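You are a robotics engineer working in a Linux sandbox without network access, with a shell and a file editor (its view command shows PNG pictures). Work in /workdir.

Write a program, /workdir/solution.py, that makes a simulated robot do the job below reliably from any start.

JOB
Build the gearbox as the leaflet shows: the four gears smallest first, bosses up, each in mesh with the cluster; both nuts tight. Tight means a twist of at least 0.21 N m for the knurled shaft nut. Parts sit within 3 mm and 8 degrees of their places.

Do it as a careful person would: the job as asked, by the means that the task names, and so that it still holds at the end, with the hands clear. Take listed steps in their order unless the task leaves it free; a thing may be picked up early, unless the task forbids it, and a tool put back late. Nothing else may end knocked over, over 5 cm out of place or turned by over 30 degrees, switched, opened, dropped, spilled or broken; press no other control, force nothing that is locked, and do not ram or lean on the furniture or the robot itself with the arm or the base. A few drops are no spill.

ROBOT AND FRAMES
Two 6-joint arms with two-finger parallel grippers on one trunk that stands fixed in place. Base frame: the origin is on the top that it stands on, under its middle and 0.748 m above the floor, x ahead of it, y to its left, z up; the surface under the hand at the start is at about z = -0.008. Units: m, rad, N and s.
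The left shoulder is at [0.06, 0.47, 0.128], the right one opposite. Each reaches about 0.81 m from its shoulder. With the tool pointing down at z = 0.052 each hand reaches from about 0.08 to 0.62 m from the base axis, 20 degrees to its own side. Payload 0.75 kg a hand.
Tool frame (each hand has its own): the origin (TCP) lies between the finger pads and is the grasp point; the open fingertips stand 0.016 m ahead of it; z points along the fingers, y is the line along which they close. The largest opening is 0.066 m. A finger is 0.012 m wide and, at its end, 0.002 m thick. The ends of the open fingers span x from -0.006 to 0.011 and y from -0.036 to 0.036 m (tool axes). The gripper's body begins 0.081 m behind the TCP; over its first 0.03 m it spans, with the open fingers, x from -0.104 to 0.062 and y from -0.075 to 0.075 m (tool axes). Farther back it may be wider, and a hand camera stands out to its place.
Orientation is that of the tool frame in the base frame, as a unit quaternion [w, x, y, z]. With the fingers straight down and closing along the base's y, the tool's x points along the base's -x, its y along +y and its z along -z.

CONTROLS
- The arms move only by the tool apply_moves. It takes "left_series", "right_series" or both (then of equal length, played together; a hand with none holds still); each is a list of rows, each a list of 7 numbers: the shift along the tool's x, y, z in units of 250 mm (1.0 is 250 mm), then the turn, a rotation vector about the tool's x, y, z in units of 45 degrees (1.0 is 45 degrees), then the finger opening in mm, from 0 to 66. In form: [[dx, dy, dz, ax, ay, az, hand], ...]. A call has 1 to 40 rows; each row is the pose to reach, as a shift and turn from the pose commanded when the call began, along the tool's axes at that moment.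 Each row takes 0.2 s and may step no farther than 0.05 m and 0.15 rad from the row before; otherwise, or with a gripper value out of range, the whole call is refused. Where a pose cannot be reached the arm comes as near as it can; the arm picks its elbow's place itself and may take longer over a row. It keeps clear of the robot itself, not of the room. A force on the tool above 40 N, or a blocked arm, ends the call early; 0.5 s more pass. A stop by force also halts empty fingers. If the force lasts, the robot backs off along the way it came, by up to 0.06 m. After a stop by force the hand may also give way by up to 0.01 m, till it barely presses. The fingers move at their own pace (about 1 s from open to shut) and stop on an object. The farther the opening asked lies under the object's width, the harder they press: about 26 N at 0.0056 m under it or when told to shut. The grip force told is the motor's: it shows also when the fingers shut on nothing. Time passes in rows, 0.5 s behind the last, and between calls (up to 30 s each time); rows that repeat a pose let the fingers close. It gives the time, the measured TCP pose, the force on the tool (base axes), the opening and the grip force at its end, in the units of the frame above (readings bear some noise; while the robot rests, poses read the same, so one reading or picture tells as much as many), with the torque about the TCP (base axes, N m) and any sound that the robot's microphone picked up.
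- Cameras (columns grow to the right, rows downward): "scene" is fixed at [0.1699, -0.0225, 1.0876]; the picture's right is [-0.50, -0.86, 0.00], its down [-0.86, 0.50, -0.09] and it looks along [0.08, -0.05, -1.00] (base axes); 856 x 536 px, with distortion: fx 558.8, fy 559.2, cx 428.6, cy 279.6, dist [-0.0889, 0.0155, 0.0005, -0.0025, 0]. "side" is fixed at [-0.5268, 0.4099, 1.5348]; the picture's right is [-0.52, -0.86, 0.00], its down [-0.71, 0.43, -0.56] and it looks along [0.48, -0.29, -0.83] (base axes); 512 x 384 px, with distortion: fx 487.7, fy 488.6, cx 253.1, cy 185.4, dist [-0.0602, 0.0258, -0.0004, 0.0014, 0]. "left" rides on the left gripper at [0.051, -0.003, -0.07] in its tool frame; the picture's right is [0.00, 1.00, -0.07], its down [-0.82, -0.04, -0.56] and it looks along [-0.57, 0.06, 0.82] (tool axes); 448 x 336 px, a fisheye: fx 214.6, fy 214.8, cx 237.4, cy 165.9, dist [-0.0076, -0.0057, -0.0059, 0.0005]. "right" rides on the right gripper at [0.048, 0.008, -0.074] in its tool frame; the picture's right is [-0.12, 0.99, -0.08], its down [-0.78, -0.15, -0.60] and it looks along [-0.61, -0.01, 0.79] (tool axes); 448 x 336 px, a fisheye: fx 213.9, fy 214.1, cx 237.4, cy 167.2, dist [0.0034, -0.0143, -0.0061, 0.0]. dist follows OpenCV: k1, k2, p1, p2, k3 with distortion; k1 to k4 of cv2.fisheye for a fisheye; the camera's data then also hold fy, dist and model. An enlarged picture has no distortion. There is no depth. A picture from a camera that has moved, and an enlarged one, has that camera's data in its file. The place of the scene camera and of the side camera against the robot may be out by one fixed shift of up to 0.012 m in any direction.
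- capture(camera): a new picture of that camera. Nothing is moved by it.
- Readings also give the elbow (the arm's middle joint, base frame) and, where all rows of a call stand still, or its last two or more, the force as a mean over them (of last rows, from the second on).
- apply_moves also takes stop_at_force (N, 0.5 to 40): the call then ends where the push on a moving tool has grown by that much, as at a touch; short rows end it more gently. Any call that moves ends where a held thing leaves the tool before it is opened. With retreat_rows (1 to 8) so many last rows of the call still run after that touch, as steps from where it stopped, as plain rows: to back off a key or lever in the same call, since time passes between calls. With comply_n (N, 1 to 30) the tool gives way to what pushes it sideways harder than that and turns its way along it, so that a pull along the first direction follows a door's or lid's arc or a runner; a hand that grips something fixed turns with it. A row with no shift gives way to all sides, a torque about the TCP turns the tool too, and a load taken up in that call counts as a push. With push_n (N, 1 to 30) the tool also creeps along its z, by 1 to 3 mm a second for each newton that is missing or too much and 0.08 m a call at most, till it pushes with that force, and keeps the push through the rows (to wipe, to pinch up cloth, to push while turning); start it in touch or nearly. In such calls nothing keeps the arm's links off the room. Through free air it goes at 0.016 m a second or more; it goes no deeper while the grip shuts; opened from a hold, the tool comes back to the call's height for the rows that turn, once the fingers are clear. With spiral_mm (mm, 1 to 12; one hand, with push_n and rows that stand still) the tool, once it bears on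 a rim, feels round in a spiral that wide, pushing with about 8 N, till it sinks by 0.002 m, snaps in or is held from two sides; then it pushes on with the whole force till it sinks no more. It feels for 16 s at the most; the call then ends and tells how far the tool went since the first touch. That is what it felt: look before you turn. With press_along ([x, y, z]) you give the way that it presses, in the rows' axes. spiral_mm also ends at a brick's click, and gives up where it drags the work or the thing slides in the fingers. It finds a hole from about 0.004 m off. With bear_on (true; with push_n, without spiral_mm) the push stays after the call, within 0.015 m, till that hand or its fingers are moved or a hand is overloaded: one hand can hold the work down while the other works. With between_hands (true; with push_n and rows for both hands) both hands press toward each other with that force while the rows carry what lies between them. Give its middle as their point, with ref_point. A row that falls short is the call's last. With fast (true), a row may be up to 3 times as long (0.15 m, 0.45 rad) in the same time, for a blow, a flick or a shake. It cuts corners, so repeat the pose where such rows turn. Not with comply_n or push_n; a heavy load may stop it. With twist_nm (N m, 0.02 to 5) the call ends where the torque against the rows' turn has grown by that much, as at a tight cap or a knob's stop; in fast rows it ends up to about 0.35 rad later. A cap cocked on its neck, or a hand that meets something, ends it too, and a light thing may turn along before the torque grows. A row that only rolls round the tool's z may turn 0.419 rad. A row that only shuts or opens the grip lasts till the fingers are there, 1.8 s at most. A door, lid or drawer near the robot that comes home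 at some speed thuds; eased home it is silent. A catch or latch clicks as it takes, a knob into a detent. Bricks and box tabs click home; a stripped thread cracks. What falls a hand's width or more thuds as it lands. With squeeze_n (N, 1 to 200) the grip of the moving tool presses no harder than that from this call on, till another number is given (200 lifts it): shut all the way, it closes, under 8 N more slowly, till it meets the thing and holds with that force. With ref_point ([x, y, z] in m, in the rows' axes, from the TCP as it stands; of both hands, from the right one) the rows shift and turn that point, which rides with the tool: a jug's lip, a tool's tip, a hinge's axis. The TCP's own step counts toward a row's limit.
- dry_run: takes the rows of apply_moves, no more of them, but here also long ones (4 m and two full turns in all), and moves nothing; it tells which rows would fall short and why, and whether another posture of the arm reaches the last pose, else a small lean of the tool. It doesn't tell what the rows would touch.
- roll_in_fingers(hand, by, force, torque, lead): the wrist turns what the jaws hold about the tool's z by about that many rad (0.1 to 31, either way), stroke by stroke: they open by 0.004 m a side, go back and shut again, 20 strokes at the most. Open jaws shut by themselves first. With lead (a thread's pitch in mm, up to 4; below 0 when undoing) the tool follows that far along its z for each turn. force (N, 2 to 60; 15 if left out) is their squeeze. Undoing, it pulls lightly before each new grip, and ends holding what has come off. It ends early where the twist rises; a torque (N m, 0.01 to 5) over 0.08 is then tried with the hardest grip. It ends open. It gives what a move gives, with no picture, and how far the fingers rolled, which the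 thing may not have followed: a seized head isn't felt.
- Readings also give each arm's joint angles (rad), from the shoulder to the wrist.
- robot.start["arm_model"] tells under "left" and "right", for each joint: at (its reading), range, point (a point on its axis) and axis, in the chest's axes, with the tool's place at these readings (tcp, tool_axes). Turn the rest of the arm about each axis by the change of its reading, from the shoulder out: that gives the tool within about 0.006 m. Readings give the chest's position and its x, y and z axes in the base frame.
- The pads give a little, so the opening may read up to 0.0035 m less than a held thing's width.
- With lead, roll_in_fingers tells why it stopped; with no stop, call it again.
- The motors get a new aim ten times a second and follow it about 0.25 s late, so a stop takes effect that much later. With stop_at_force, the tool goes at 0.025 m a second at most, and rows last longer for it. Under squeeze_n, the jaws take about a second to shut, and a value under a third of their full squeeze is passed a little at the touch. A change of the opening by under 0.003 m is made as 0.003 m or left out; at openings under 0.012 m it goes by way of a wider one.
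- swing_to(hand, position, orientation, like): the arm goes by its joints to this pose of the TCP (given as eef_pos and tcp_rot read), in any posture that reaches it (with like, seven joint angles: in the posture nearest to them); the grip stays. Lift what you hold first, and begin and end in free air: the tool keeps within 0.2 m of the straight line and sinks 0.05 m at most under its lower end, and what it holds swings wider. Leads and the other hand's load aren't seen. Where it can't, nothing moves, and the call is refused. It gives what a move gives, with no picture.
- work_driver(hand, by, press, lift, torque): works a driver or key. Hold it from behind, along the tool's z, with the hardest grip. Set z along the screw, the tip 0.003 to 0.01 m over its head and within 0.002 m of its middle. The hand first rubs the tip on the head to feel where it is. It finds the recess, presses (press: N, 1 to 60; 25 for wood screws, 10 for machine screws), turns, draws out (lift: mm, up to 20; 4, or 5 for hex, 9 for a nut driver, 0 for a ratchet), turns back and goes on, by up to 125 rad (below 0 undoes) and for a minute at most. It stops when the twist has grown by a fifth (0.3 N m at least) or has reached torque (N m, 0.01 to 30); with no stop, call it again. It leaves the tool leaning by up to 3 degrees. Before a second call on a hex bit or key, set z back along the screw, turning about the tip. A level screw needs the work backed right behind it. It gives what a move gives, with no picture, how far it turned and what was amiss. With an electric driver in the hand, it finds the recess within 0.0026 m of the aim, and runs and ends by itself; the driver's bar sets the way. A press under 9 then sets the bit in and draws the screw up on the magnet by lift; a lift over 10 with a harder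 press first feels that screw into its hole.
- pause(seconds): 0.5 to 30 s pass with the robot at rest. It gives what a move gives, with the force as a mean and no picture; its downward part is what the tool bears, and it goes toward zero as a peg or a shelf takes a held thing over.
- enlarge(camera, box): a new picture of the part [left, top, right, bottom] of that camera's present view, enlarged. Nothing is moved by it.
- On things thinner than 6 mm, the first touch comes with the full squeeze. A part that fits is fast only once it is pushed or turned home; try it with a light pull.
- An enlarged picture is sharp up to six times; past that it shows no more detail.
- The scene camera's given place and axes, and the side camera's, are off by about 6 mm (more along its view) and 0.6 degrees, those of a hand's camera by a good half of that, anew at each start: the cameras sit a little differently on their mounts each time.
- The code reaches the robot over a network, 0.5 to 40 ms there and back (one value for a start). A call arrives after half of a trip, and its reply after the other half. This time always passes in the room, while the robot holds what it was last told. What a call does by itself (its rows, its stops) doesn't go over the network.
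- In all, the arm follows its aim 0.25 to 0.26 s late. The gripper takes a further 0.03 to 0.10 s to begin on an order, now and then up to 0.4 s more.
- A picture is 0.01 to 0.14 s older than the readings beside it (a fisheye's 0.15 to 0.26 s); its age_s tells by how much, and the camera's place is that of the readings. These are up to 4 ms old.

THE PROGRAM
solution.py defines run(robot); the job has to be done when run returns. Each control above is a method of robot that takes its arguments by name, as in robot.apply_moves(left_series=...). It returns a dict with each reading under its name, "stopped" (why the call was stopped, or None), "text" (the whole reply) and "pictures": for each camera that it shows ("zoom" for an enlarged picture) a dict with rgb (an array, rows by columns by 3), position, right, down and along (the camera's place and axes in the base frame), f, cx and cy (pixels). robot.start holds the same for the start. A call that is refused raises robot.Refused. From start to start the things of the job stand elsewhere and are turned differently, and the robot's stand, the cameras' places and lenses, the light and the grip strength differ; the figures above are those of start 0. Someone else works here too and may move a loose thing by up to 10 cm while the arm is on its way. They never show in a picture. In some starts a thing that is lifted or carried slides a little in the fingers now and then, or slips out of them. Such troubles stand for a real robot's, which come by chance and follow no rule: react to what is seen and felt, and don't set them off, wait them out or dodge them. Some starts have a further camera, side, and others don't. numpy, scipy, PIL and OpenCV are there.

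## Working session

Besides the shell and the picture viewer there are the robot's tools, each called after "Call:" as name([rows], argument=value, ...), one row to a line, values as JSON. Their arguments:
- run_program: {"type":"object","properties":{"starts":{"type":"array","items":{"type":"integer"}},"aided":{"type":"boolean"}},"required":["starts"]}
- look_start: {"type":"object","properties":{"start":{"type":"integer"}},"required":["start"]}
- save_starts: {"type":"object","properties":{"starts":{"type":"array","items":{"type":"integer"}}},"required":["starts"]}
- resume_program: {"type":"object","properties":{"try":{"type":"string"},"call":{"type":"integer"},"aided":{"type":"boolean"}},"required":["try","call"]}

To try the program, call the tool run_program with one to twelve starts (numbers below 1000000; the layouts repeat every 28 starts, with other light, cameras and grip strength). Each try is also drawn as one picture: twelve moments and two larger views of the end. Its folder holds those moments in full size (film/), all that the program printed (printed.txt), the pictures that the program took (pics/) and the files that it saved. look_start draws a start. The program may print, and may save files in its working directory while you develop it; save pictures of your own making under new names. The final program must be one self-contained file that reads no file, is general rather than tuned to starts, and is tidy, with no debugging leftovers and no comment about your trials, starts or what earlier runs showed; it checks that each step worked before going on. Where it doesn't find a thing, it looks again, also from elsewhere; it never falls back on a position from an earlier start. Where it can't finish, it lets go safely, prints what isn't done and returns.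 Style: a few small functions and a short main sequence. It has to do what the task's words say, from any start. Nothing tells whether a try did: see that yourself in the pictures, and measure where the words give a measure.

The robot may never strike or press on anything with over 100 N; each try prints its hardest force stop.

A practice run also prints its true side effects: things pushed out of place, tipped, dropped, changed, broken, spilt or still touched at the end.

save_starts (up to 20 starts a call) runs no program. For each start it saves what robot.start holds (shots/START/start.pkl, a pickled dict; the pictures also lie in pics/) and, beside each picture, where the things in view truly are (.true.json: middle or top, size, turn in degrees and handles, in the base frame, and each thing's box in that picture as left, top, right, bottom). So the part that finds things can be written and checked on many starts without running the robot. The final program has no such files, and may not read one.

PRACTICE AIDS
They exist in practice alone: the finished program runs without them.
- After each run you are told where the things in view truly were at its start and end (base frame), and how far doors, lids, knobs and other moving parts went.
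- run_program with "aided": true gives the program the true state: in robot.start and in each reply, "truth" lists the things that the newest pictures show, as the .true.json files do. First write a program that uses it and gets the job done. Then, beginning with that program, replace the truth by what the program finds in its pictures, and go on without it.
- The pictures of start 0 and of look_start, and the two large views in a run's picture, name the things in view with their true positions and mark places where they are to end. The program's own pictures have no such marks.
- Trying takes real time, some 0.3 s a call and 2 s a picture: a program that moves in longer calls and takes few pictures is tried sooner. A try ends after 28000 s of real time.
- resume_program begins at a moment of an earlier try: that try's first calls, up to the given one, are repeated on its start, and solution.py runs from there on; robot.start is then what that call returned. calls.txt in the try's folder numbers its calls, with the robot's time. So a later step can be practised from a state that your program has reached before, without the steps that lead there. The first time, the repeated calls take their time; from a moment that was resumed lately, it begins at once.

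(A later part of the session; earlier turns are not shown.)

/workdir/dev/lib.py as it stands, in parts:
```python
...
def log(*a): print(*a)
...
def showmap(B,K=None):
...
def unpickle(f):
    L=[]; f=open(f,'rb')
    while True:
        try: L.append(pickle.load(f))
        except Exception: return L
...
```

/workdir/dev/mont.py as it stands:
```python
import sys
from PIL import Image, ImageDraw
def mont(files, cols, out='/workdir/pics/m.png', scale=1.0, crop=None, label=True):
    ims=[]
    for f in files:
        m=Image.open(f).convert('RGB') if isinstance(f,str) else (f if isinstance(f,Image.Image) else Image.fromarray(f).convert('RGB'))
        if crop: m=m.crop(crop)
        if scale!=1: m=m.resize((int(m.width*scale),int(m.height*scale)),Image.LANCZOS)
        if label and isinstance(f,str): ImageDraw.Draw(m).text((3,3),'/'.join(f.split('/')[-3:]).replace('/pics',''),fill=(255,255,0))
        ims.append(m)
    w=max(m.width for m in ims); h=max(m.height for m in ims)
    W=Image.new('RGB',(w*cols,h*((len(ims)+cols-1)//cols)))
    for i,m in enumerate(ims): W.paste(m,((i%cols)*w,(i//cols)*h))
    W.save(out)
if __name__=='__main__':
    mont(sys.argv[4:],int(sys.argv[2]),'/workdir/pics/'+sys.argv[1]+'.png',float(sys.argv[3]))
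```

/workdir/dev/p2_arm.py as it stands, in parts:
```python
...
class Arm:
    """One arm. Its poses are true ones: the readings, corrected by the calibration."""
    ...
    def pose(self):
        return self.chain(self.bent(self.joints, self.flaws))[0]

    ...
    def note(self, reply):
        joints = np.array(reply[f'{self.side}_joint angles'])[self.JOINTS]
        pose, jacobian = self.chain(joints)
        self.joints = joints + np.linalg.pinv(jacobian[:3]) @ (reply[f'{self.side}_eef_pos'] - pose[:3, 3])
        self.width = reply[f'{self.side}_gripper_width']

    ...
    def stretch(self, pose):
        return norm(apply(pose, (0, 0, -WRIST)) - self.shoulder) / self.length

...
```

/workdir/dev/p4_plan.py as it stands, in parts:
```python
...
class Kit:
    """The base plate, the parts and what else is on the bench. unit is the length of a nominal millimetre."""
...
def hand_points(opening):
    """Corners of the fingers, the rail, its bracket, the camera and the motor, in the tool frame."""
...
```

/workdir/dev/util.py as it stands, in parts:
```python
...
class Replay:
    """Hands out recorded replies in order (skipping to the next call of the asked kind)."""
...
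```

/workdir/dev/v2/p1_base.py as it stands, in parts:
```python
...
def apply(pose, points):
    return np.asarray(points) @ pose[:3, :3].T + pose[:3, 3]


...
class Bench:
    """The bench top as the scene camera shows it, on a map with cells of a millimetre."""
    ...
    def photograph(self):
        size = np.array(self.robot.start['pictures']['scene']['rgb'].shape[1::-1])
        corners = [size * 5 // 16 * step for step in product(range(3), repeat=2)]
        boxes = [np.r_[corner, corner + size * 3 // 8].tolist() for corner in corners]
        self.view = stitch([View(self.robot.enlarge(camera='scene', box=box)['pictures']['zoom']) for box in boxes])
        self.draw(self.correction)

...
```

```bash
cd /workdir/runs; ls -d 023*; for s in 33 35 47 57; do ls 023_start$s 2>/dev/null | head -20 | tr '\n' ' '; tail -2 023_start$s/log.txt 2>/dev/null| cut -c1-150; done; grep -H "SETBACK" 023*/log.txt | cut -c1-170; dmesg 2>/dev/null | tail -5; free -m; cat /sys/fs/cgroup/memory.events 2>/dev/null; cat /sys/fs/cgroup/memory.peak /sys/fs/cgroup/memory.max 2>/dev/null
```

```text
023_start33
023_start34
023_start35
023_start36
023_start37
023_start40
023_start43
023_start47
023_start49
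023_start50
023_start52
023_start57
calls.pkl log.txt ov pics printed.txt solution.py state.pkl views.pkl [301]    descend 0 [-0.3 -0.2  0. ]
[301]   at grip [-0.3 -0.2  0. ]
calls.pkl log.txt ov pics printed.txt solution.py state.pkl views.pkl [350]   sink -3 [-0.4  0.5  4. ] 
[351]   hop [-0.4  0.7  4. ]
calls.pkl log.txt ov pics printed.txt solution.py state.pkl views.pkl [449]   candidate 0.25 [ 162. -608.   -9.]
[449] SETBACK it is nowhere to be seen [array([ 330.4, -519. ,  210.1])]
calls.pkl log.txt ov pics printed.txt solution.py state.pkl views.pkl [382]   inspect 0.20 [ 5.8 -5.9] 
[382] SETBACK it is not where it was seen [array([254.4,  40.7,  57.6])]
023_start34/log.txt:[217] SETBACK it is not where it was seen [array([ 164.4, -333. ,   53.6])]
023_start34/log.txt:[582] SETBACK stopped in row 4 (right hand): the held thing left the tool; the comma [array([ 324.5, -136.9,  146.6])]
023_start34/log.txt:[822] SETBACK a pose is out of reach [array([228.6,  52. , 130.1])]
023_start34/log.txt:[856] SETBACK a pose is out of reach [array([229.6,  53.9, 129. ])]
023_start34/log.txt:[896] SETBACK a pose is out of reach [array([231.7,  52.8, 129.9])]
023_start34/log.txt:[919] SETBACK a pose is out of reach [array([230.9,  51.1, 134.9])]
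023_start34/log.txt:[964] SETBACK a pose is out of reach [array([229.9,  52.3, 131. ])]
023_start34/log.txt:[988] SETBACK a pose is out of reach [array([230.1,  51.4, 131.6])]
023_start35/log.txt:[185] SETBACK it is not where it was seen [array([127.9,  82.4,  68.4])]
023_start35/log.txt:[216] SETBACK stopped in row 9 (right hand): the force on the tool passed its limit  [array([ 95. , 137.8, 166.9])]
023_start36/log.txt:[ 96] SETBACK it is not where it was seen [array([ 386.8, -404.9,   62.2])]
023_start36/log.txt:[192] SETBACK stopped in row 9 (right hand): the held thing left the tool; the comma [array([ 248.1, -378.9,  193.6])]
023_start37/log.txt:[392] SETBACK it catches on its shaft [array([178.6, -34.6,  87. ])]
023_start37/log.txt:[478] SETBACK it catches on its shaft [array([179. , -39. , 105.6])]
023_start37/log.txt:[706] SETBACK a pose is out of reach [array([177.8,  19.5, 130.3])]
023_start37/log.txt:[751] SETBACK a pose is out of reach [array([176.7,  18.9, 128.1])]
023_start37/log.txt:[773] SETBACK a pose is out of reach [array([178.9,  19.4, 126.2])]
023_start37/log.txt:[824] SETBACK a pose is out of reach [array([178.1,  19.7, 127.6])]
023_start37/log.txt:[858] SETBACK a pose is out of reach [array([177.1,  18.6, 130.1])]
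023_start37/log.txt:[925] SETBACK a pose is out of reach [array([176.5,  18.9, 129.3])]
023_start37/log.txt:[960] SETBACK a pose is out of reach [array([176.9,  18.6, 128.8])]
023_start40/log.txt:[166] SETBACK it catches on its shaft [array([ 225.5, -125.3,  210.6])]
023_start40/log.txt:[445] SETBACK stopped in row 4 (right hand): the held thing left the tool; the comma [array([ 234.6, -344.2,  147.8])]
023_start43/log.txt:[289] SETBACK it catches on its shaft [array([ 302.7, -102.5,   96.6])]
023_start43/log.txt:[377] SETBACK it is not where it was seen [array([153.8,  -0.7,  53.1])]
023_start43/log.txt:[405] SETBACK stopped in row 12 (right hand): the held thing left the tool; the comm [array([213. , -94.9, 185.1])]
023_start47/log.txt:[405] SETBACK stopped in row 26 (right hand): the held thing left the tool; the comm [array([ 236.3, -196.9,  177.9])]
023_start47/log.txt:[449] SETBACK it is nowhere to be seen [array([ 330.4, -519. ,  210.1])]
023_start49/log.txt:[116] SETBACK it catches on its shaft [array([287.9,  28.5,  75.1])]
023_start49/log.txt:[329] SETBACK it catches on its shaft [array([284.7, -19.6,  91.3])]
023_start49/log.txt:[954] SETBACK it is not on its shaft [array([260.8,  82.4, 178.8])]
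023_start49/log.txt:[1166] SETBACK a pose is out of reach [array([281.6,  33.3, 130.9])]
023_start49/log.txt:[1203] SETBACK a pose is out of reach [array([281.5,  32.6, 133. ])]
023_start49/log.txt:[1240] SETBACK a pose is out of reach [array([280.7,  34.1, 132.7])]
023_start49/log.txt:[1263] SETBACK a pose is out of reach [array([284.6,  36.1, 135.2])]
023_start49/log.txt:[1320] SETBACK a pose is out of reach [array([282.9,  35.5, 132.3])]
023_start50/log.txt:[208] SETBACK it catches on its shaft [array([179.6,  25.5, 196.3])]
023_start50/log.txt:[381] SETBACK it catches on its shaft [array([176.5, -26. ,  87.1])]
023_start50/log.txt:[664] SETBACK a pose is out of reach [array([176.3,  30.4, 135.2])]
023_start50/log.txt:[709] SETBACK a pose is out of reach [array([175.2,  29.8, 135.2])]
023_start50/log.txt:[741] SETBACK a pose is out of reach [array([177.7,  29.3, 133.8])]
023_start50/log.txt:[781] SETBACK a pose is out of reach [array([174.4,  30.4, 135.2])]
023_start50/log.txt:[808] SETBACK a pose is out of reach [array([177.3,  31. , 138.9])]
023_start50/log.txt:[856] SETBACK a pose is out of reach [array([174.2,  30.3, 132.6])]
023_start52/log.txt:[104] SETBACK stopped in row 2 (right hand): the force on the tool passed its limit  [array([ 340.7, -197.5,   25.2])]
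023_start57/log.txt:[382] SETBACK it is not where it was seen [array([254.4,  40.7,  57.6])]
               total        used        free      shared  buff/cache   available
Mem:            3984         297        3753          13         115        3687
Swap:              0           0           0
```

```bash
cd /workdir/runs
L(){ awk -v a=$2 -v b=$3 '{n=substr($0,2,index($0,"]")-2)+0; if(n>=a&&n<=b)print}' $1/log.txt | cut -c1-${4:-170}; }; L 023_start52 92 112 330; echo; L 023_start35 180 250 330; echo; L 023_start47 392 460
```

```text
[ 93]   plate [-0.1  0.6 -0.3] 
[ 95]   seat 0.48 [1.  0.4 1.1] 
[ 95] ===== spacer collar 223.9
[ 95] plan spacer collar 9 (5 4) right [10.   0.  59.1 61.7] None
[ 99]   inspect 0.74 [1.1 0.7] 
[101]    descend 0 [-0.6 -0.1 -2.3]
[102]    descend 0 [-0.2 -0.9 -8.3]
[104]    .. apply_moves {'stopped': 'stopped in row 2 (right hand): the force on the tool passed its limit at 51 N (the readings are from after the stop); the commanded pose is now the measured one'}
[104] SETBACK stopped in row 2 (right hand): the force on the tool passed its limit  [array([ 340.7, -197.5,   25.2])]
[104] plan spacer collar 11 (6 4) right [ 10.    0.  -31.   61.7] None
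[107]   inspect 0.69 [ 0.9 -0.6] 
[109]    descend 0 [-0.  -2.  -2.5]
[111]    descend 1 [-1.2  1.2  0.1]
[112]    descend 0 [ 0.2  0.1 -0.4]
[112]   at grip [ 0.2  0.  -0.4]

[181] plan smallest gear 8 (4 4) right [10.   0.  82.6 65.7] None
[185]   inspect 0.03 [-7.8 -9.7] 
[185] SETBACK it is not where it was seen [array([127.9,  82.4,  68.4])]
[195]   candidate 0.79 [ 88.  170.   -5.4]
[205]   examine 0.75 [ 88.3 169.6  -3.9] [-0.2 -0.3] ['', '', '']
[205] plan smallest gear 23 (12 11) right [ 30.    0.  117.5  65.7] None
[210]   inspect 0.78 [-2.3  0.2] 
[212]    descend 0 [ 1.   1.3 -1.5]
[213]    descend 0 [ 1.5 -0.1 -0.4]
[213]   at grip [ 1.5 -0.1 -0.4]
[216]    .. apply_moves {'stopped': 'stopped in row 9 (right hand): the force on the tool passed its limit at 46 N (the readings are from after the stop); the commanded pose is now the measured one'}
[216] SETBACK stopped in row 9 (right hand): the force on the tool passed its limit  [array([ 95. , 137.8, 166.9])]
[219]    descend 0 [-1.1 -0.2 -0.3]
[222] plan smallest gear 8 (3 4) right [10.   0.  31.1 65.7] None
[225]   inspect 0.76 [3.5 1.4] 
[227]    descend 0 [-0.2 -2.1 -0.7]
[229]    descend 1 [-1.4 -1.2 -2.2]
[231]    descend 2 [ 2.7  1.6 -0.1]
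[233]    descend 3 [-1.5 -1.2 -1.5]
[235]    descend 4 [-0.9 -0.  -1.5]
[236]    descend 0 [-0.1 -0.8  0.5]
[236]   at grip [-0.2 -0.8  0.5]
[241]   held 0.76 w -1.1 [-1.8  0.5 -4. ] 
[243]   plate [0.5 0.1 0.1] 
[244]    descend 0 [ 0.2 -1.  -1.1]
[246]    descend 1 [ 0.4 -0.9 -1.5]
[248]    descend 2 [-0.9  0.6 -0.8]
[250]    descend 3 [ 0.9 -1.3 -2.8]

[396] plan large gear 44 (33 10) right [ 30.    0.  -51.9  57.1] None
[399]   inspect 0.72 [ 1.5 -2.6] 
[401]    descend 0 [ 1.2  0.5 -0.1]
[402]    descend 0 [ 0.1 -0.2 -0.3]
[402]   at grip [ 0.2 -0.1 -0.3]
[405]    .. apply_moves {'stopped': 'stopped in row 26 (right hand): the held thing left the tool; the commanded pose is now the measured one', 'heard': 'thud'}
[405] SETBACK stopped in row 26 (right hand): the held thing left the tool; the comm [array([ 236.3, -196.9,  177.9])]
[406]    .. apply_moves {'heard': 'thud'}
[418]   candidate 0.24 [360. 547.  -9.]
[433]   candidate 0.20 [347. 538.  -9.]
[449]   candidate 0.25 [ 162. -608.   -9.]
[449] SETBACK it is nowhere to be seen [array([ 330.4, -519. ,  210.1])]
```

```bash
cd /workdir/dev; cat > L <<'E'
#!/bin/bash
# L run from to [width]
awk -v a=$2 -v b=$3 '{n=substr($0,2,index($0,"]")-2)+0; if(n>=a&&n<=b)print}' /workdir/runs/$1/log.txt | cut -c1-${4:-150}
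E
chmod +x L; cat > q1.py <<'E'
from lib import *
def armfor(d,side):
    R=Replay('/workdir/runs/'+d); S=unpickle(f'/workdir/runs/{d}/state.pkl'); a=Arm(R,side,None); a.flaws=S[0][5][side=='right']['flaws']; return R,a
if __name__=='__main__':
  np.set_printoptions(precision=1)
  d,side,i0,i1=sys.argv[1:5]; R,a=armfor(d,side)
  for i in range(int(i0),int(i1)):
    n,nm,kw,r=R.L[i][:4]
    if nm=='apply_moves' and side+'_series' in kw:
        a.note(r); print(n,a.pose[:3,3]*1e3,np.round(a.joints*1e3).astype(int),len(kw[side+'_series']),r[side+'_force'],r['clock'],f's{a.stretch(a.pose):.3f} w{a.width*1e3:.1f}',[k for k in kw if 'series' not in k],r['text'][:int(sys.argv[5])] if len(sys.argv)>5 and ('reach' in r['text'] or r['stopped']) else '')
E
python q1.py 023_start52 right 95 106; python q1.py 023_start35 right 212 219; ls ../runs/023_start47/pics | tail -45 | grep png | tr '\n' ' '
```

```text
97 [ 337.3 -202.6   62. ] [ 736  138 1992   96  878 -286] 32 [1.4, 1.2, 6.5] 238.4 s0.621 w66.0 [] 
100 [ 337.2 -202.7   60.6] [ 735  138 1998   98  868 -286] 2 [3.2, 3.2, 5.2] 241.0 s0.619 w40.1 ['squeeze_n'] 
101 [ 341.3 -198.1   36.5] [ 738  201 2004   99  799 -283] 4 [3.1, 1.6, 6.4] 242.3 s0.616 w40.1 [] 
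102 [ 340.8 -197.5   25.1] [ 737  220 2025  110  750 -302] 3 [-3.5, -7.6, 30.4] 243.5 s0.608 w40.3 [] 
103 [ 340.7 -197.5   25.4] [ 742  219 2025   96  750 -279] 2 [-15.5, -17.7, 18.7] 244.4 s0.608 w40.3 [] 
104 [ 340.7 -197.5   25.2] [ 737  220 2026  112  750 -297] 2 [-0.5, -0.7, 2.6] 245.5 s0.608 w40.3 [] 
105 [ 342.3 -200.1   67.2] [ 846  205 1878 -173 1045 1550] 29 [1.7, 1.8, 6.9] 252.0 s0.665 w66.0 [] 
212 [ 86.4 165.6  35.6] [1417  828  991  435  900 -749] 5 [0.7, 5.2, 6.1] 445.2 s0.921 w50.7 [] 
213 [ 85.9 167.   21.2] [1417  852  993  445  876 -768] 3 [0.6, 1.4, 6.8] 446.3 s0.921 w50.7 [] 
214 [ 86.6 167.4  20.9] [1414  853  994  454  873 -775] 2 [1.5, 8.7, 7.1] 447.6 s0.920 w35.5 ['squeeze_n'] 
215 [ 87.8 166.7  57.6] [1415  820  927  412  980 -716] 5 [0.9, 5.8, -11.7] 449.2 s0.933 w35.5 [] 
216 [ 95.  137.8 166.9] [1402  661  841  353 1237 -562] 18 [-5.0, -28.2, -11.6] 451.4 s0.948 w35.5 [] 
217 [ 94.8 138.3 165.1] [1402  667  836  353 1239 -562] 2 [-5.6, -30.4, -12.0] 452.3 s0.948 w35.5 ['squeeze_n'] 
218 [ 273.5 -334.5   64.9] [ 526 -484 2712  124  361   -3] 23 [0.4, -0.5, 6.8] 457.6 s0.306 w35.5 [] 
453_zoom.png 454_zoom.png 455_zoom.png 456_zoom.png 460_zoom.png 463_zoom.png 466_zoom.png 469_zoom.png 472_zoom.png 477_zoom.png 480_zoom.png 483_zoom.png 486_zoom.png 489_zoom.png 492_zoom.png 493_zoom.png 494_zoom.png 495_zoom.png 496_zoom.png 497_zoom.png 498_zoom.png 499_zoom.png 500_zoom.png 
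```

```bash
cd /workdir/dev; cat > q7.py <<'E'
from lib import *
def kitfor(d,name=None):
    R=Replay('/workdir/runs/'+d); S=unpickle(f'/workdir/runs/{d}/state.pkl'); s=[s for s in S if name in (None,s[1])][0]
    B=Bench(R); B.__dict__.update(s[3]); B.photograph(); K=Kit(B); K.__dict__.update(s[2]); K.spots=B.grid[::3,::3]
    for p,x in zip(K.parts,s[4]): p.pose=x['pose']
    A=[Arm(R,x,B) for x in('left','right')]
    for a,x in zip(A,s[5]): a.__dict__.update(x)
    A[0].other,A[1].other=A[::-1]
    return R,K,A
if __name__=='__main__':
    R,K,A=kitfor(sys.argv[1]); im=showmap(K.bench,K)
    if len(sys.argv)>2:
        a=A[sys.argv[2]=='right']; a.note(R.L[int(sys.argv[3])][3])
        for q in apply(a.pose,hand_points(a.width)): cv2.circle(im,((q[:2]-K.bench.LOW)*1e3).astype(int)[::-1].tolist(),3,(255,0,0),-1)
    Image.fromarray(cv2.resize(im,None,fx=.7,fy=.7,interpolation=cv2.INTER_AREA)).save('/workdir/pics/a.png')
E
python q7.py 023_start52 right 102; ls ../runs/023_start52/film; python mont.py b 2 1 ../shots/24/pics/*side.png ../shots/24/pics/*right.png
```

```text
00_0s.png
01_38s.png
02_76s.png
03_99s.png
04_203s.png
05_288s.png
06_401s.png
07_558s.png
08_768s.png
09_901s.png
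10_1052s.png
11_1160s.png
```

View /workdir/pics/a.png

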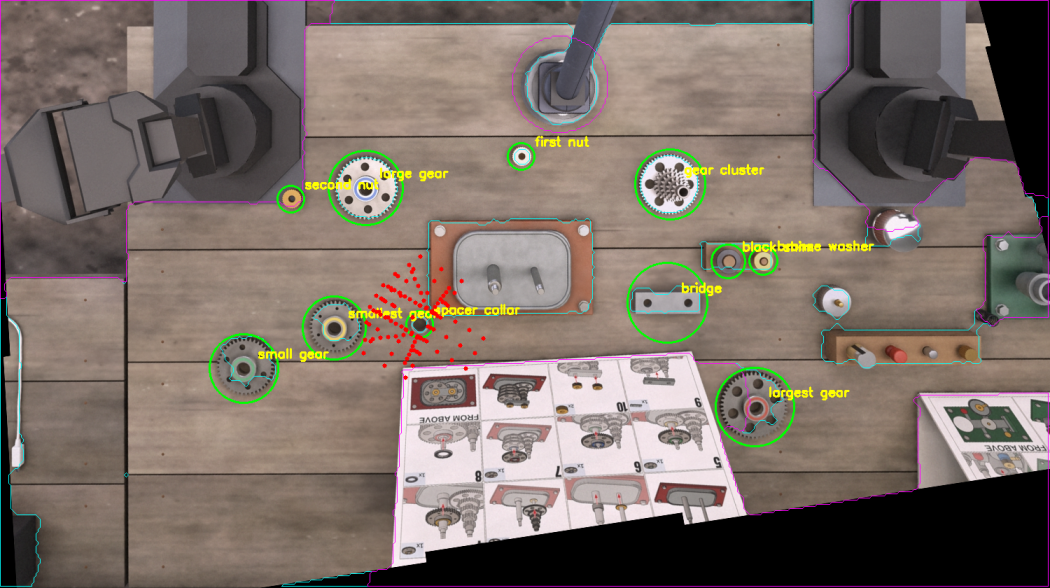

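View /workdir/runs/023_start52/film.png

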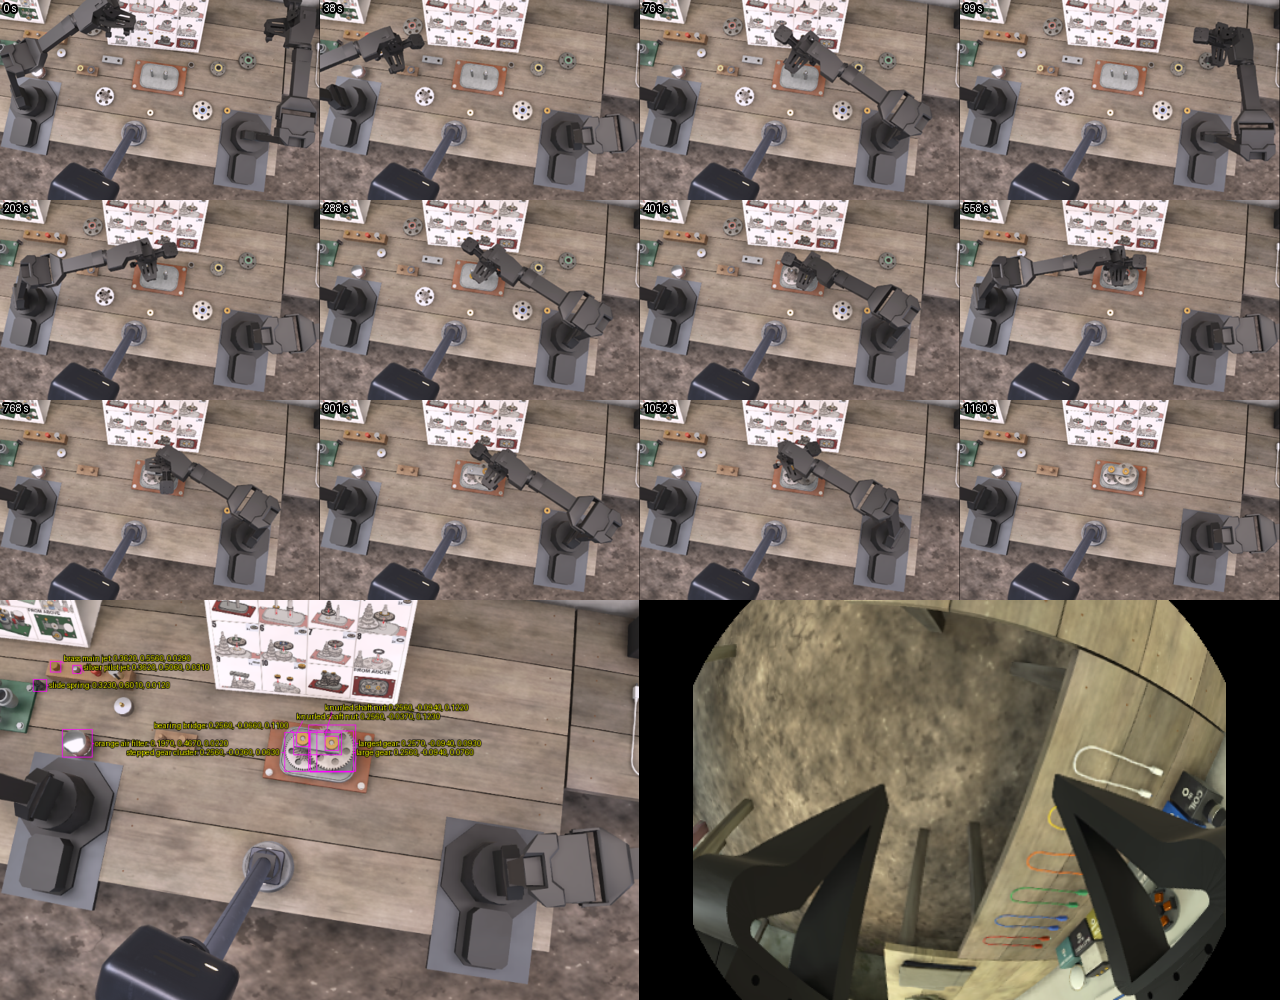

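```bash
cd /workdir/dev; cat > q8.py <<'E'
from q1 import *
np.set_printoptions(precision=1)
for d in sorted(glob.glob('/workdir/runs/'+sys.argv[1]+'*')):
    d=d.split('/')[-1]
    for side in ('left','right'):
        R,a=armfor(d,side)
        for n,nm,kw,r,_ in R.L:
            if nm=='apply_moves' and side+'_series' in kw and 'refused' not in r and norm(r[side+'_force'])>float(sys.argv[2]):
                a.note(r); print(d[4:],n,side,a.pose[:3,3]*1e3,r[side+'_force'],f's{a.stretch(a.pose):.3f} w{a.width*1e3:.0f}')
E
python q8.py 023 24 | grep -v pics | head -70; cat > q9.py <<'E'
from q7 import *
def mapat(d,call):
    R,K,A=kitfor(d); R.i=call; K.bench.photograph(); return R,K,A
if __name__=='__main__':
    ims=[]
    for d,c in zip(sys.argv[1::2],sys.argv[2::2]):
        R,K,A=mapat(d,int(c)); ims.append(cv2.resize(showmap(K.bench),None,fx=.7,fy=.7,interpolation=cv2.INTER_AREA)[:500])
    Image.fromarray(np.vstack(ims)).save('/workdir/pics/a.png')
E
python q9.py 023_start35 186 023_start47 408
```

```text
start33 74 left [293.3   8.5 161.4] [12.9, -27.3, 5.9] s0.938 w25
start33 84 left [292.5   5.5 128.8] [10.5, -24.8, 3.2] s0.917 w25
start33 134 left [292.4   9.7 237.9] [13.4, -28.8, 6.6] s0.943 w16
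start33 139 left [291.3   7.3 224.5] [14.1, -27.7, 5.7] s0.934 w16
start33 140 left [291.2   7.8 206.5] [13.6, -26.4, 4.2] s0.920 w16
start33 141 left [290.9   8.1 201.9] [9.8, -21.4, 9.3] s0.907 w16
start33 143 left [292.4   6.1 202. ] [5.9, -14.6, 20.8] s0.906 w16
start33 144 left [291.1   9.  195.5] [13.3, -26.1, 3.3] s0.909 w16
start33 258 left [285.7 -47.2 172.6] [14.9, -33.0, 5.0] s0.967 w36
start33 263 left [284.8 -48.4 162. ] [13.3, -31.9, 4.2] s0.956 w36
start33 264 left [286.6 -48.9 173. ] [-11.9, 27.0, -12.2] s0.963 w36
start33 266 left [285.6 -47.3 141.3] [13.7, -30.2, 1.8] s0.946 w36
start33 267 left [286.  -47.7 122.8] [12.1, -27.7, 0.2] s0.933 w36
start33 270 left [285.9 -48.6 116.2] [2.9, -8.0, 23.0] s0.921 w36
start33 289 left [286.4 -48.7 166.7] [-10.7, 24.7, -8.5] s0.957 w48
start33 290 left [278.7  -4.7 187.9] [10.8, -23.4, 6.6] s0.911 w66
start33 62 right [306.7 -37.4 187.1] [-13.5, -18.7, -8.9] s0.910 w66
start33 179 right [289.5 -43.9 166.5] [-10.7, -19.9, -10.0] s0.892 w36
start33 180 right [287.8 -43.2 157.9] [11.6, 21.7, 1.3] s0.885 w36
start33 218 right [286.8 -44.4 176.6] [12.3, 20.3, 3.9] s0.898 w36
start33 224 right [288.6 -42.7 167.6] [-10.3, -19.9, -10.0] s0.891 w36
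start34 363 left [233.2  49.3 234.3] [12.1, -24.1, 5.5] s0.906 w17
start34 368 left [236.4  51.3 217.6] [8.6, -24.0, 4.0] s0.893 w17
start34 371 left [233.   52.4 225.7] [-8.2, 19.7, -15.6] s0.896 w17
start34 373 left [234.8  51.2 224.1] [-9.7, 19.7, -15.6] s0.898 w17
start34 375 left [233.9  50.3 197.6] [11.5, -23.2, 2.3] s0.877 w17
start34 378 left [235.5  49.4 195.1] [6.7, -11.1, 26.5] s0.862 w17
start34 380 left [234.2  50.2 195.1] [5.4, -8.6, 26.9] s0.862 w17
start34 448 left [233.2  -3.8 169.2] [9.1, -23.0, 3.5] s0.922 w37
start34 469 left [199.9 -48.5 170. ] [-6.9, 28.2, -10.9] s0.973 w66
start34 560 left [235.1  -6.4 135.4] [9.5, -24.9, 3.3] s0.905 w32
start34 698 left [235.6  -6.8 136.8] [9.7, -22.4, 7.4] s0.905 w24
start34 768 left [355.8 -18.9  48.9] [-14.9, 23.2, -2.9] s0.966 w41
start34 492 right [236.8  -2.1 152.7] [11.9, 28.0, 2.7] s0.904 w37
start34 495 right [237.8   0.5 119.6] [7.3, 14.1, 20.3] s0.880 w37
start34 496 right [235.9  -1.4 115.3] [-10.6, -24.0, -8.2] s0.883 w37
start34 521 right [239.6  -3.  145.3] [12.4, 27.6, 1.0] s0.902 w37
start34 524 right [237.3  -0.8 159.4] [-9.5, -24.8, -12.9] s0.911 w37
start34 613 right [234.3  25.9 160. ] [12.6, 31.4, 8.0] s0.947 w31
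start34 621 right [235.4  27.  138.3] [7.0, 16.5, 22.7] s0.933 w31
start34 622 right [235.2  26.8 138.3] [-9.2, -22.4, -3.6] s0.932 w31
start34 623 right [235.2  26.9 138.1] [7.2, 13.3, 27.1] s0.929 w31
start34 624 right [235.   26.8 137.8] [-10.7, -27.1, -6.9] s0.934 w31
start34 625 right [235.2  27.3 137.7] [6.3, 10.9, 26.6] s0.929 w31
start34 627 right [234.4  26.6 121.1] [9.6, 21.8, 11.8] s0.924 w31
start34 628 right [234.3  26.7 120.9] [6.1, 16.2, 21.7] s0.921 w31
start34 629 right [234.4  26.6 121. ] [9.3, 23.8, 7.0] s0.925 w31
start34 632 right [234.4  26.7 120.8] [7.8, 22.8, 10.1] s0.923 w31
start34 634 right [234.4  27.1 120.2] [4.9, 15.0, 21.5] s0.924 w31
start34 637 right [235.7  28.3 162.3] [-11.5, -27.6, -10.7] s0.952 w43
start34 638 right [236.8 -31.4 174.4] [11.1, 23.5, 6.4] s0.880 w66
start34 643 right [231.8  26.7 154.3] [11.9, 30.9, 8.4] s0.945 w66
start34 644 right [231.8  26.7 154.4] [10.7, 26.2, 4.0] s0.945 w45
start34 645 right [236.6  25.3 141.7] [11.1, 27.4, 7.1] s0.937 w45
start34 650 right [234.8  24.9 149.9] [-11.6, -26.7, -8.4] s0.942 w45
start34 652 right [234.7  26.6 123.2] [9.8, 26.5, 5.3] s0.927 w45
start34 655 right [233.8  26.1 134.1] [-10.3, -25.2, -7.4] s0.932 w45
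start34 660 right [234.2  26.  126.5] [10.8, 28.2, 5.1] s0.926 w45
start34 661 right [234.2  25.8 126.5] [12.7, 28.6, 4.6] s0.925 w31
start34 667 right [233.9  26.2 117.5] [10.9, 26.0, 5.2] s0.923 w31
start34 669 right [234.7  28.3 158. ] [-9.7, -25.1, -8.5] s0.952 w43
start34 670 right [236.  -32.2 171.6] [9.7, 23.7, 6.0] s0.878 w66
start34 712 right [235.4  -4.8 135.7] [10.5, 24.4, 4.4] s0.887 w44
start34 727 right [234.   -6.8 126.6] [9.5, 22.0, 4.2] s0.882 w45
start34 739 right [234.5  -6.8 130. ] [10.4, 24.2, 3.3] s0.884 w45
start34 755 right [234.4  -7.1 131.1] [9.2, 22.5, 6.2] s0.886 w26
start35 138 left [230.6 -38.5 232.6] [11.0, -34.1, 8.0] s0.969 w16
start35 143 left [230.2 -36.1 221.7] [9.8, -32.6, 7.5] s0.954 w16
start35 145 left [231.6 -36.9 217.5] [10.4, -32.1, 5.6] s0.954 w16
start35 146 left [231.3 -35.9 233.8] [-8.9, 26.3, -15.8] s0.962 w16
```

View /workdir/pics/a.png

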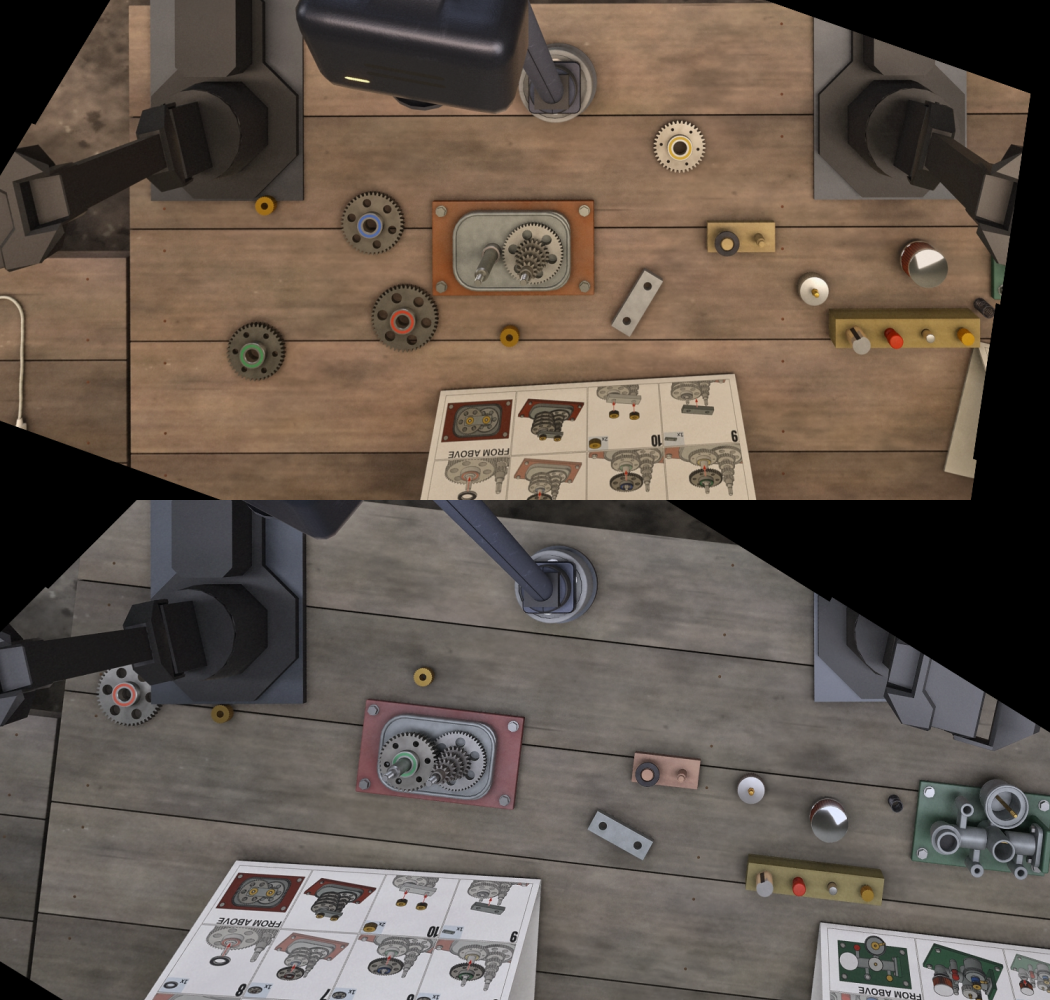

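```bash
cd /workdir/dev; python q1.py 023_start37 right 697 708 420 | cut -c1-560; ./L 023_start37 660 790 110 | grep -v "\.\. apply" | head -60
```

```text
[663]   pinch [ 0.5 -0.9  0.8]
[665]   stroke -2.2 w 23.8 [-1.3  1.1]
[669]   pinch [ 1.  -0.2  1. ]
[671]   stroke -3.1 w 23.9 [-0.2  1.1]
[674]   pinch [ 0.5 -0.2  1.7]
[676]   stroke -3.1 w 23.5 [-0.1  1.1]
[681]   pinch [ 0.8  1.2 -0.6]
[683]   stroke -3.1 w 23.9 [ 0.4 -0.5]
[688]   pinch [ 0.9 -0.1 -0.8]
[690]   stroke -3.1 w 23.5 [-0.   0.9]
[695]   pinch [0.2 0.3 0.4]
[697]   stroke -3.1 w 23.9 [0.1 0.2]
[699]   pinch [-0.3  0.2 -1.8]
[701]   stroke -3.1 w 23.5 [-0.1  0.4]
[706] SETBACK a pose is out of reach [array([177.8,  19.5, 130.3])]
[709]   plate [ 0.4  0.5 -0.8] 
[711]   seat 0.72 [0.1 0.  7.8] 
[715]   pinch [-0.5 -0.2  1.9]
[717]   stroke -2.2 w 25.4 [-0.1  0.8]
[720]   pinch [-0.9 -0.1  1. ]
[722]   stroke -3.1 w 25.6 [0.1 0.4]
[725]   pinch [0.6 0.4 1.7]
[727]   stroke -3.1 w 25.2 [0.1 0.6]
[731]   pinch [ 1. -1.  1.]
[733]   stroke -3.1 w 25.6 [-0.4  1.7]
[735]   pinch [ 0.3 -0.4 -0.8]
[737]   stroke -3.1 w 25.2 [-0.4  1.2]
[741]   pinch [ 0.8  0.6 -0.8]
[743]   stroke -3.1 w 25.6 [ 0.2 -0.1]
[745]   pinch [-0.5  1.1  0.4]
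[747]   stroke -3.1 w 25.0 [ 0.5 -0.4]
[751] SETBACK a pose is out of reach [array([176.7,  18.9, 128.1])]
[754]   plate [ 0.6  0.2 -0.5] 
[756]   seat 0.71 [0.4 0.1 5.9] 
[762]   pinch [ 0.5 -0.4 -0.6]
[764]   stroke -2.2 w 23.8 [0.5 0.6]
[766]   pinch [-0.6 -0.9  0.5]
[768]   stroke -3.1 w 23.9 [-0.1  1.2]
[773] SETBACK a pose is out of reach [array([178.9,  19.4, 126.2])]
[776]   plate [ 0.1  0.3 -0.7] 
[778]   seat 0.70 [0.6 0.2 5.3] 
[784]   pinch [ 0.  -0.5 -1.1]
[786]   stroke -2.2 w 24.1 [0.6 0.2]
[790]   pinch [-0.9  0.8  0.3]
```

```bash
cd /workdir/dev; python q1.py 023_start37 left 658 672 420 | cut -c1-500;python q1.py 023_start37 left 700 708 420 | cut -c1-560; echo;  python q1.py 023_start37 right 565 585 300 | cut -c1-400; grep -h "stroke\|tight" ../runs/023_start{40,43}/log.txt | awk '{printf "%s:%s ", $2,$3}'
```

```text
658 [180.2  20.8 152.1] [1290  384 1304   -3 1529  -19] 7 [0.9, -4.8, 6.4] 1033.0 s0.855 w66.0 [] 
659 [180.2  20.5 151.7] [1289  384 1306    0 1525  -21] 2 [0.7, -3.7, 6.9] 1034.5 s0.854 w43.9 ['squeeze_n'] 
660 [181.6  18.  128.7] [1289  403 1354   -2 1456  -21] 4 [1.2, -2.6, 5.9] 1036.0 s0.842 w43.9 [] 
661 [182.3  17.9 126.5] [1288  403 1360   -3 1445 2145] 6 [1.3, -1.8, 2.9] 1037.8 s0.840 w43.9 [] 
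662 [180.3  19.  132.6] [1290  386 1368    0 1444 2161] 2 [6.1, -20.0, 1.8] 1038.9 s0.838 w43.9 [] 
663 [180.2  20.4 127.9] [1290  393 1373    0 1444 2161] 2 [0.9, -2.7, 4.1] 1040.0 s0.837 w43.9 [] 
664 [181.8  20.9 125.9] [1288  396 1374   -3 1442 2161] 2 [1.9, -3.5, 5.6] 1042.1 s0.836 w23.8 ['squeeze_n'] 
665 [179.  20. 125.] [ 1292   400  1371     0  1446 -2236] 18 [-2.8, 5.9, 0.9] 1046.5 s0.837 w23.8 ['twist_nm'] 
666 [179.4  20.1 125. ] [ 1292   400  1371    -2  1446 -2236] 2 [-1.9, 2.2, 1.4] 1047.8 s0.837 w43.8 ['squeeze_n'] 
667 [180.  20. 125.] [ 1291   400  1370    -3  1445 -2272] 1 [-1.3, 0.6, 3.5] 1049.7 s0.837 w43.8 [] 
668 [179.3  20.  130.9] [ 1293   387  1372    -3  1445 -2274] 2 [4.3, -12.9, -1.7] 1050.8 s0.837 w43.8 [] 
669 [178.7  19.4 127.7] [ 1293   394  1371     0  1444 -2272] 2 [-3.6, 12.7, -1.0] 1051.8 s0.837 w43.8 [] 
670 [179.6  19.6 127.3] [ 1292   396  1370    -2  1445 -2272] 2 [-3.3, 10.6, 0.1] 1053.9 s0.837 w23.9 ['squeeze_n'] 
671 [180.1  20.  127.1] [ 1291   398  1367    -2  1449 -3053] 18 [-2.9, 13.1, 0.3] 1056.0 s0.838 w23.9 ['twist_nm'] clock: 1056.0
left_eef_pos: [0.1851, 0.0367, 0.1245]
left_tcp_rot: [-0.024, 0.824, -0.565, -0.028]
left_force: [-2.9, 13.1, 0.3]
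left_ft_torque: [0.04, 0.1, 0.06]
left_gripper_width: 0.0239
left_finger_force: 12.3
left_joint angles: [1.29, 0.398, 0.0, 1.368, -0.002, 1.449, -3.053]
left_elbow: [0.1069, 0.3059, 0.3818]
left hand out of reach, approached as far as the arm can: row 4 (row 4: joint 6 at its end (1 is at t
700 [180.2  19.3 130.5] [ 1293   390  1367    -7  1445 -3060] 2 [-0.7, 1.8, -1.5] 1092.3 s0.838 w23.5 ['squeeze_n'] 
701 [180.2  19.4 130.5] [ 1296   389  1369   -14  1444 -3058] 39 [5.9, -11.8, -0.4] 1093.4 s0.838 w23.5 ['twist_nm'] clock: 1093.4
left_eef_pos: [0.1853, 0.0361, 0.1277]
left_tcp_rot: [-0.025, 0.821, -0.57, -0.02]
left_force: [5.9, -11.8, -0.4]
left_ft_torque: [0.28, 0.42, 0.03]
left_gripper_width: 0.0235
left_finger_force: 32.7
left_joint angles: [1.295, 0.389, 0.0, 1.368, -0.014, 1.443, -3.058]
left_elbow: [0.1059, 0.307, 0.3831]
left hand out of reach, approached as far as the arm can: row 2 (row 2: joint 6 at its end (1 is at t
702 [180.1  19.3 130.6] [ 1295   390  1368   -12  1445 -3058] 2 [-0.7, 1.9, -1.6] 1095.9 s0.838 w44.5 ['squeeze_n'] 
703 [180.1  18.2 124.9] [ 1298   389  1389   -17  1412 -3058] 3 [5.4, -16.5, 2.5] 1096.8 s0.832 w44.5 [] clock: 1096.8
left_eef_pos: [0.1853, 0.035, 0.1219]
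left_tcp_rot: [-0.023, 0.82, -0.571, -0.014]
left_force: [5.4, -16.5, 2.5]
left_ft_torque: [0.36, 0.21, 0.04]
left_gripper_width: 0.0445
left_finger_force: 0.1
left_joint angles: [1.297, 0.389, 0.0, 1.389, -0.017, 1.412, -3.058]
left_elbow: [0.1059, 0.307, 0.3831]
left hand out of reach, approached as far as the arm can: row 1 (row 1: joint 6 at its end (1 is at the
704 [176.9  21.4 123.4] [ 1299   393  1387    -7  1434 -3058] 2 [-5.2, 17.7, -4.0] 1097.8 s0.833 w44.5 [] 
705 [177.8  19.4 130.3] [ 1298   392  1365    -7  1452 -3058] 2 [-5.0, 16.3, -3.8] 1098.9 s0.839 w44.5 [] 
706 [177.8  19.5 130.3] [ 1298   392  1365    -7  1452 -3058] 2 [-4.4, 11.8, -2.7] 1099.8 s0.839 w44.5 [] clock: 1099.8
left_eef_pos: [0.1829, 0.0362, 0.1276]
left_tcp_rot: [-0.024, 0.821, -0.571, -0.024]
left_force: [-4.4, 11.8, -2.7]
left_ft_torque: [-0.1, -0.09, -0.01]
left_gripper_width: 0.0445
left_finger_force: 0.0
left_joint angles: [1.297, 0.393, 0.0, 1.365, -0.007, 1.452, -3.058]
left_elbow: [0.1061, 0.3059, 0.3821]
left hand out of reach, approached as far as the arm can: row 1 (row 1: joint 6 at its end (1 is 
707 [167.5  71.7 172.9] [1287  185 1528    0 1494  -17] 34 [5.9, -17.4, 4.8] 1107.3 s0.792 w66.0 [] 

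579 [176.5 -40.9 150. ] [1304  306 1405   72 1398   28] 33 [1.5, 3.3, 6.7] 855.1 s0.821 w66.0 [] 
580 [176.3 -41.  148.7] [1304  308 1407   72 1396   28] 2 [-0.4, -2.5, 1.7] 856.6 s0.820 w43.9 ['squeeze_n'] 
581 [178.3 -35.7 129.1] [1305  340 1424   68 1348   28] 4 [0.7, 3.5, 5.8] 858.1 s0.815 w43.9 [] 
582 [179.  -36.  127.4] [ 1304   343  1426    65  1345 -2187] 6 [-2.7, -6.1, 0.3] 860.0 s0.815 w43.9 [] 
583 [177.3 -36.7 129. ] [ 1304   331  1439    72  1334 -2199] 2 [5.1, 19.6, 1.7] 861.0 s0.811 w43.9 [] 
584 [178.6 -38.2 129. ] [ 1302   331  1438    70  1340 -2199] 2 [6.2, 13.0, 1.8] 863.4 s0.811 w23.9 ['squeeze_n'] 
stroke:2.2 stroke:2.2 stroke:2.2 stroke:2.2 stroke:2.2 stroke:2.2 stroke:2.2 stroke:2.2 stroke:0.1 tight:0.26 stroke:2.2 stroke:2.2 stroke:2.2 stroke:2.2 stroke:2.2 stroke:2.2 stroke:2.2 stroke:2.2 stroke:-0.7 stroke:0.5 stroke:-1.5 stroke:0.5 stroke:-1.5 tight:0.18 stroke:2.2 stroke:2.2 stroke:2.2 stroke:2.2 stroke:2.2 stroke:2.2 stroke:2.2 stroke:2.2 stroke:2.2 stroke:0.1 tight:0.18 stroke:2.2 stroke:2.2 stroke:2.2 stroke:2.2 stroke:2.2 stroke:2.2 stroke:2.2 stroke:2.2 stroke:2.2 stroke:-0.5 tight:-0.44 
```

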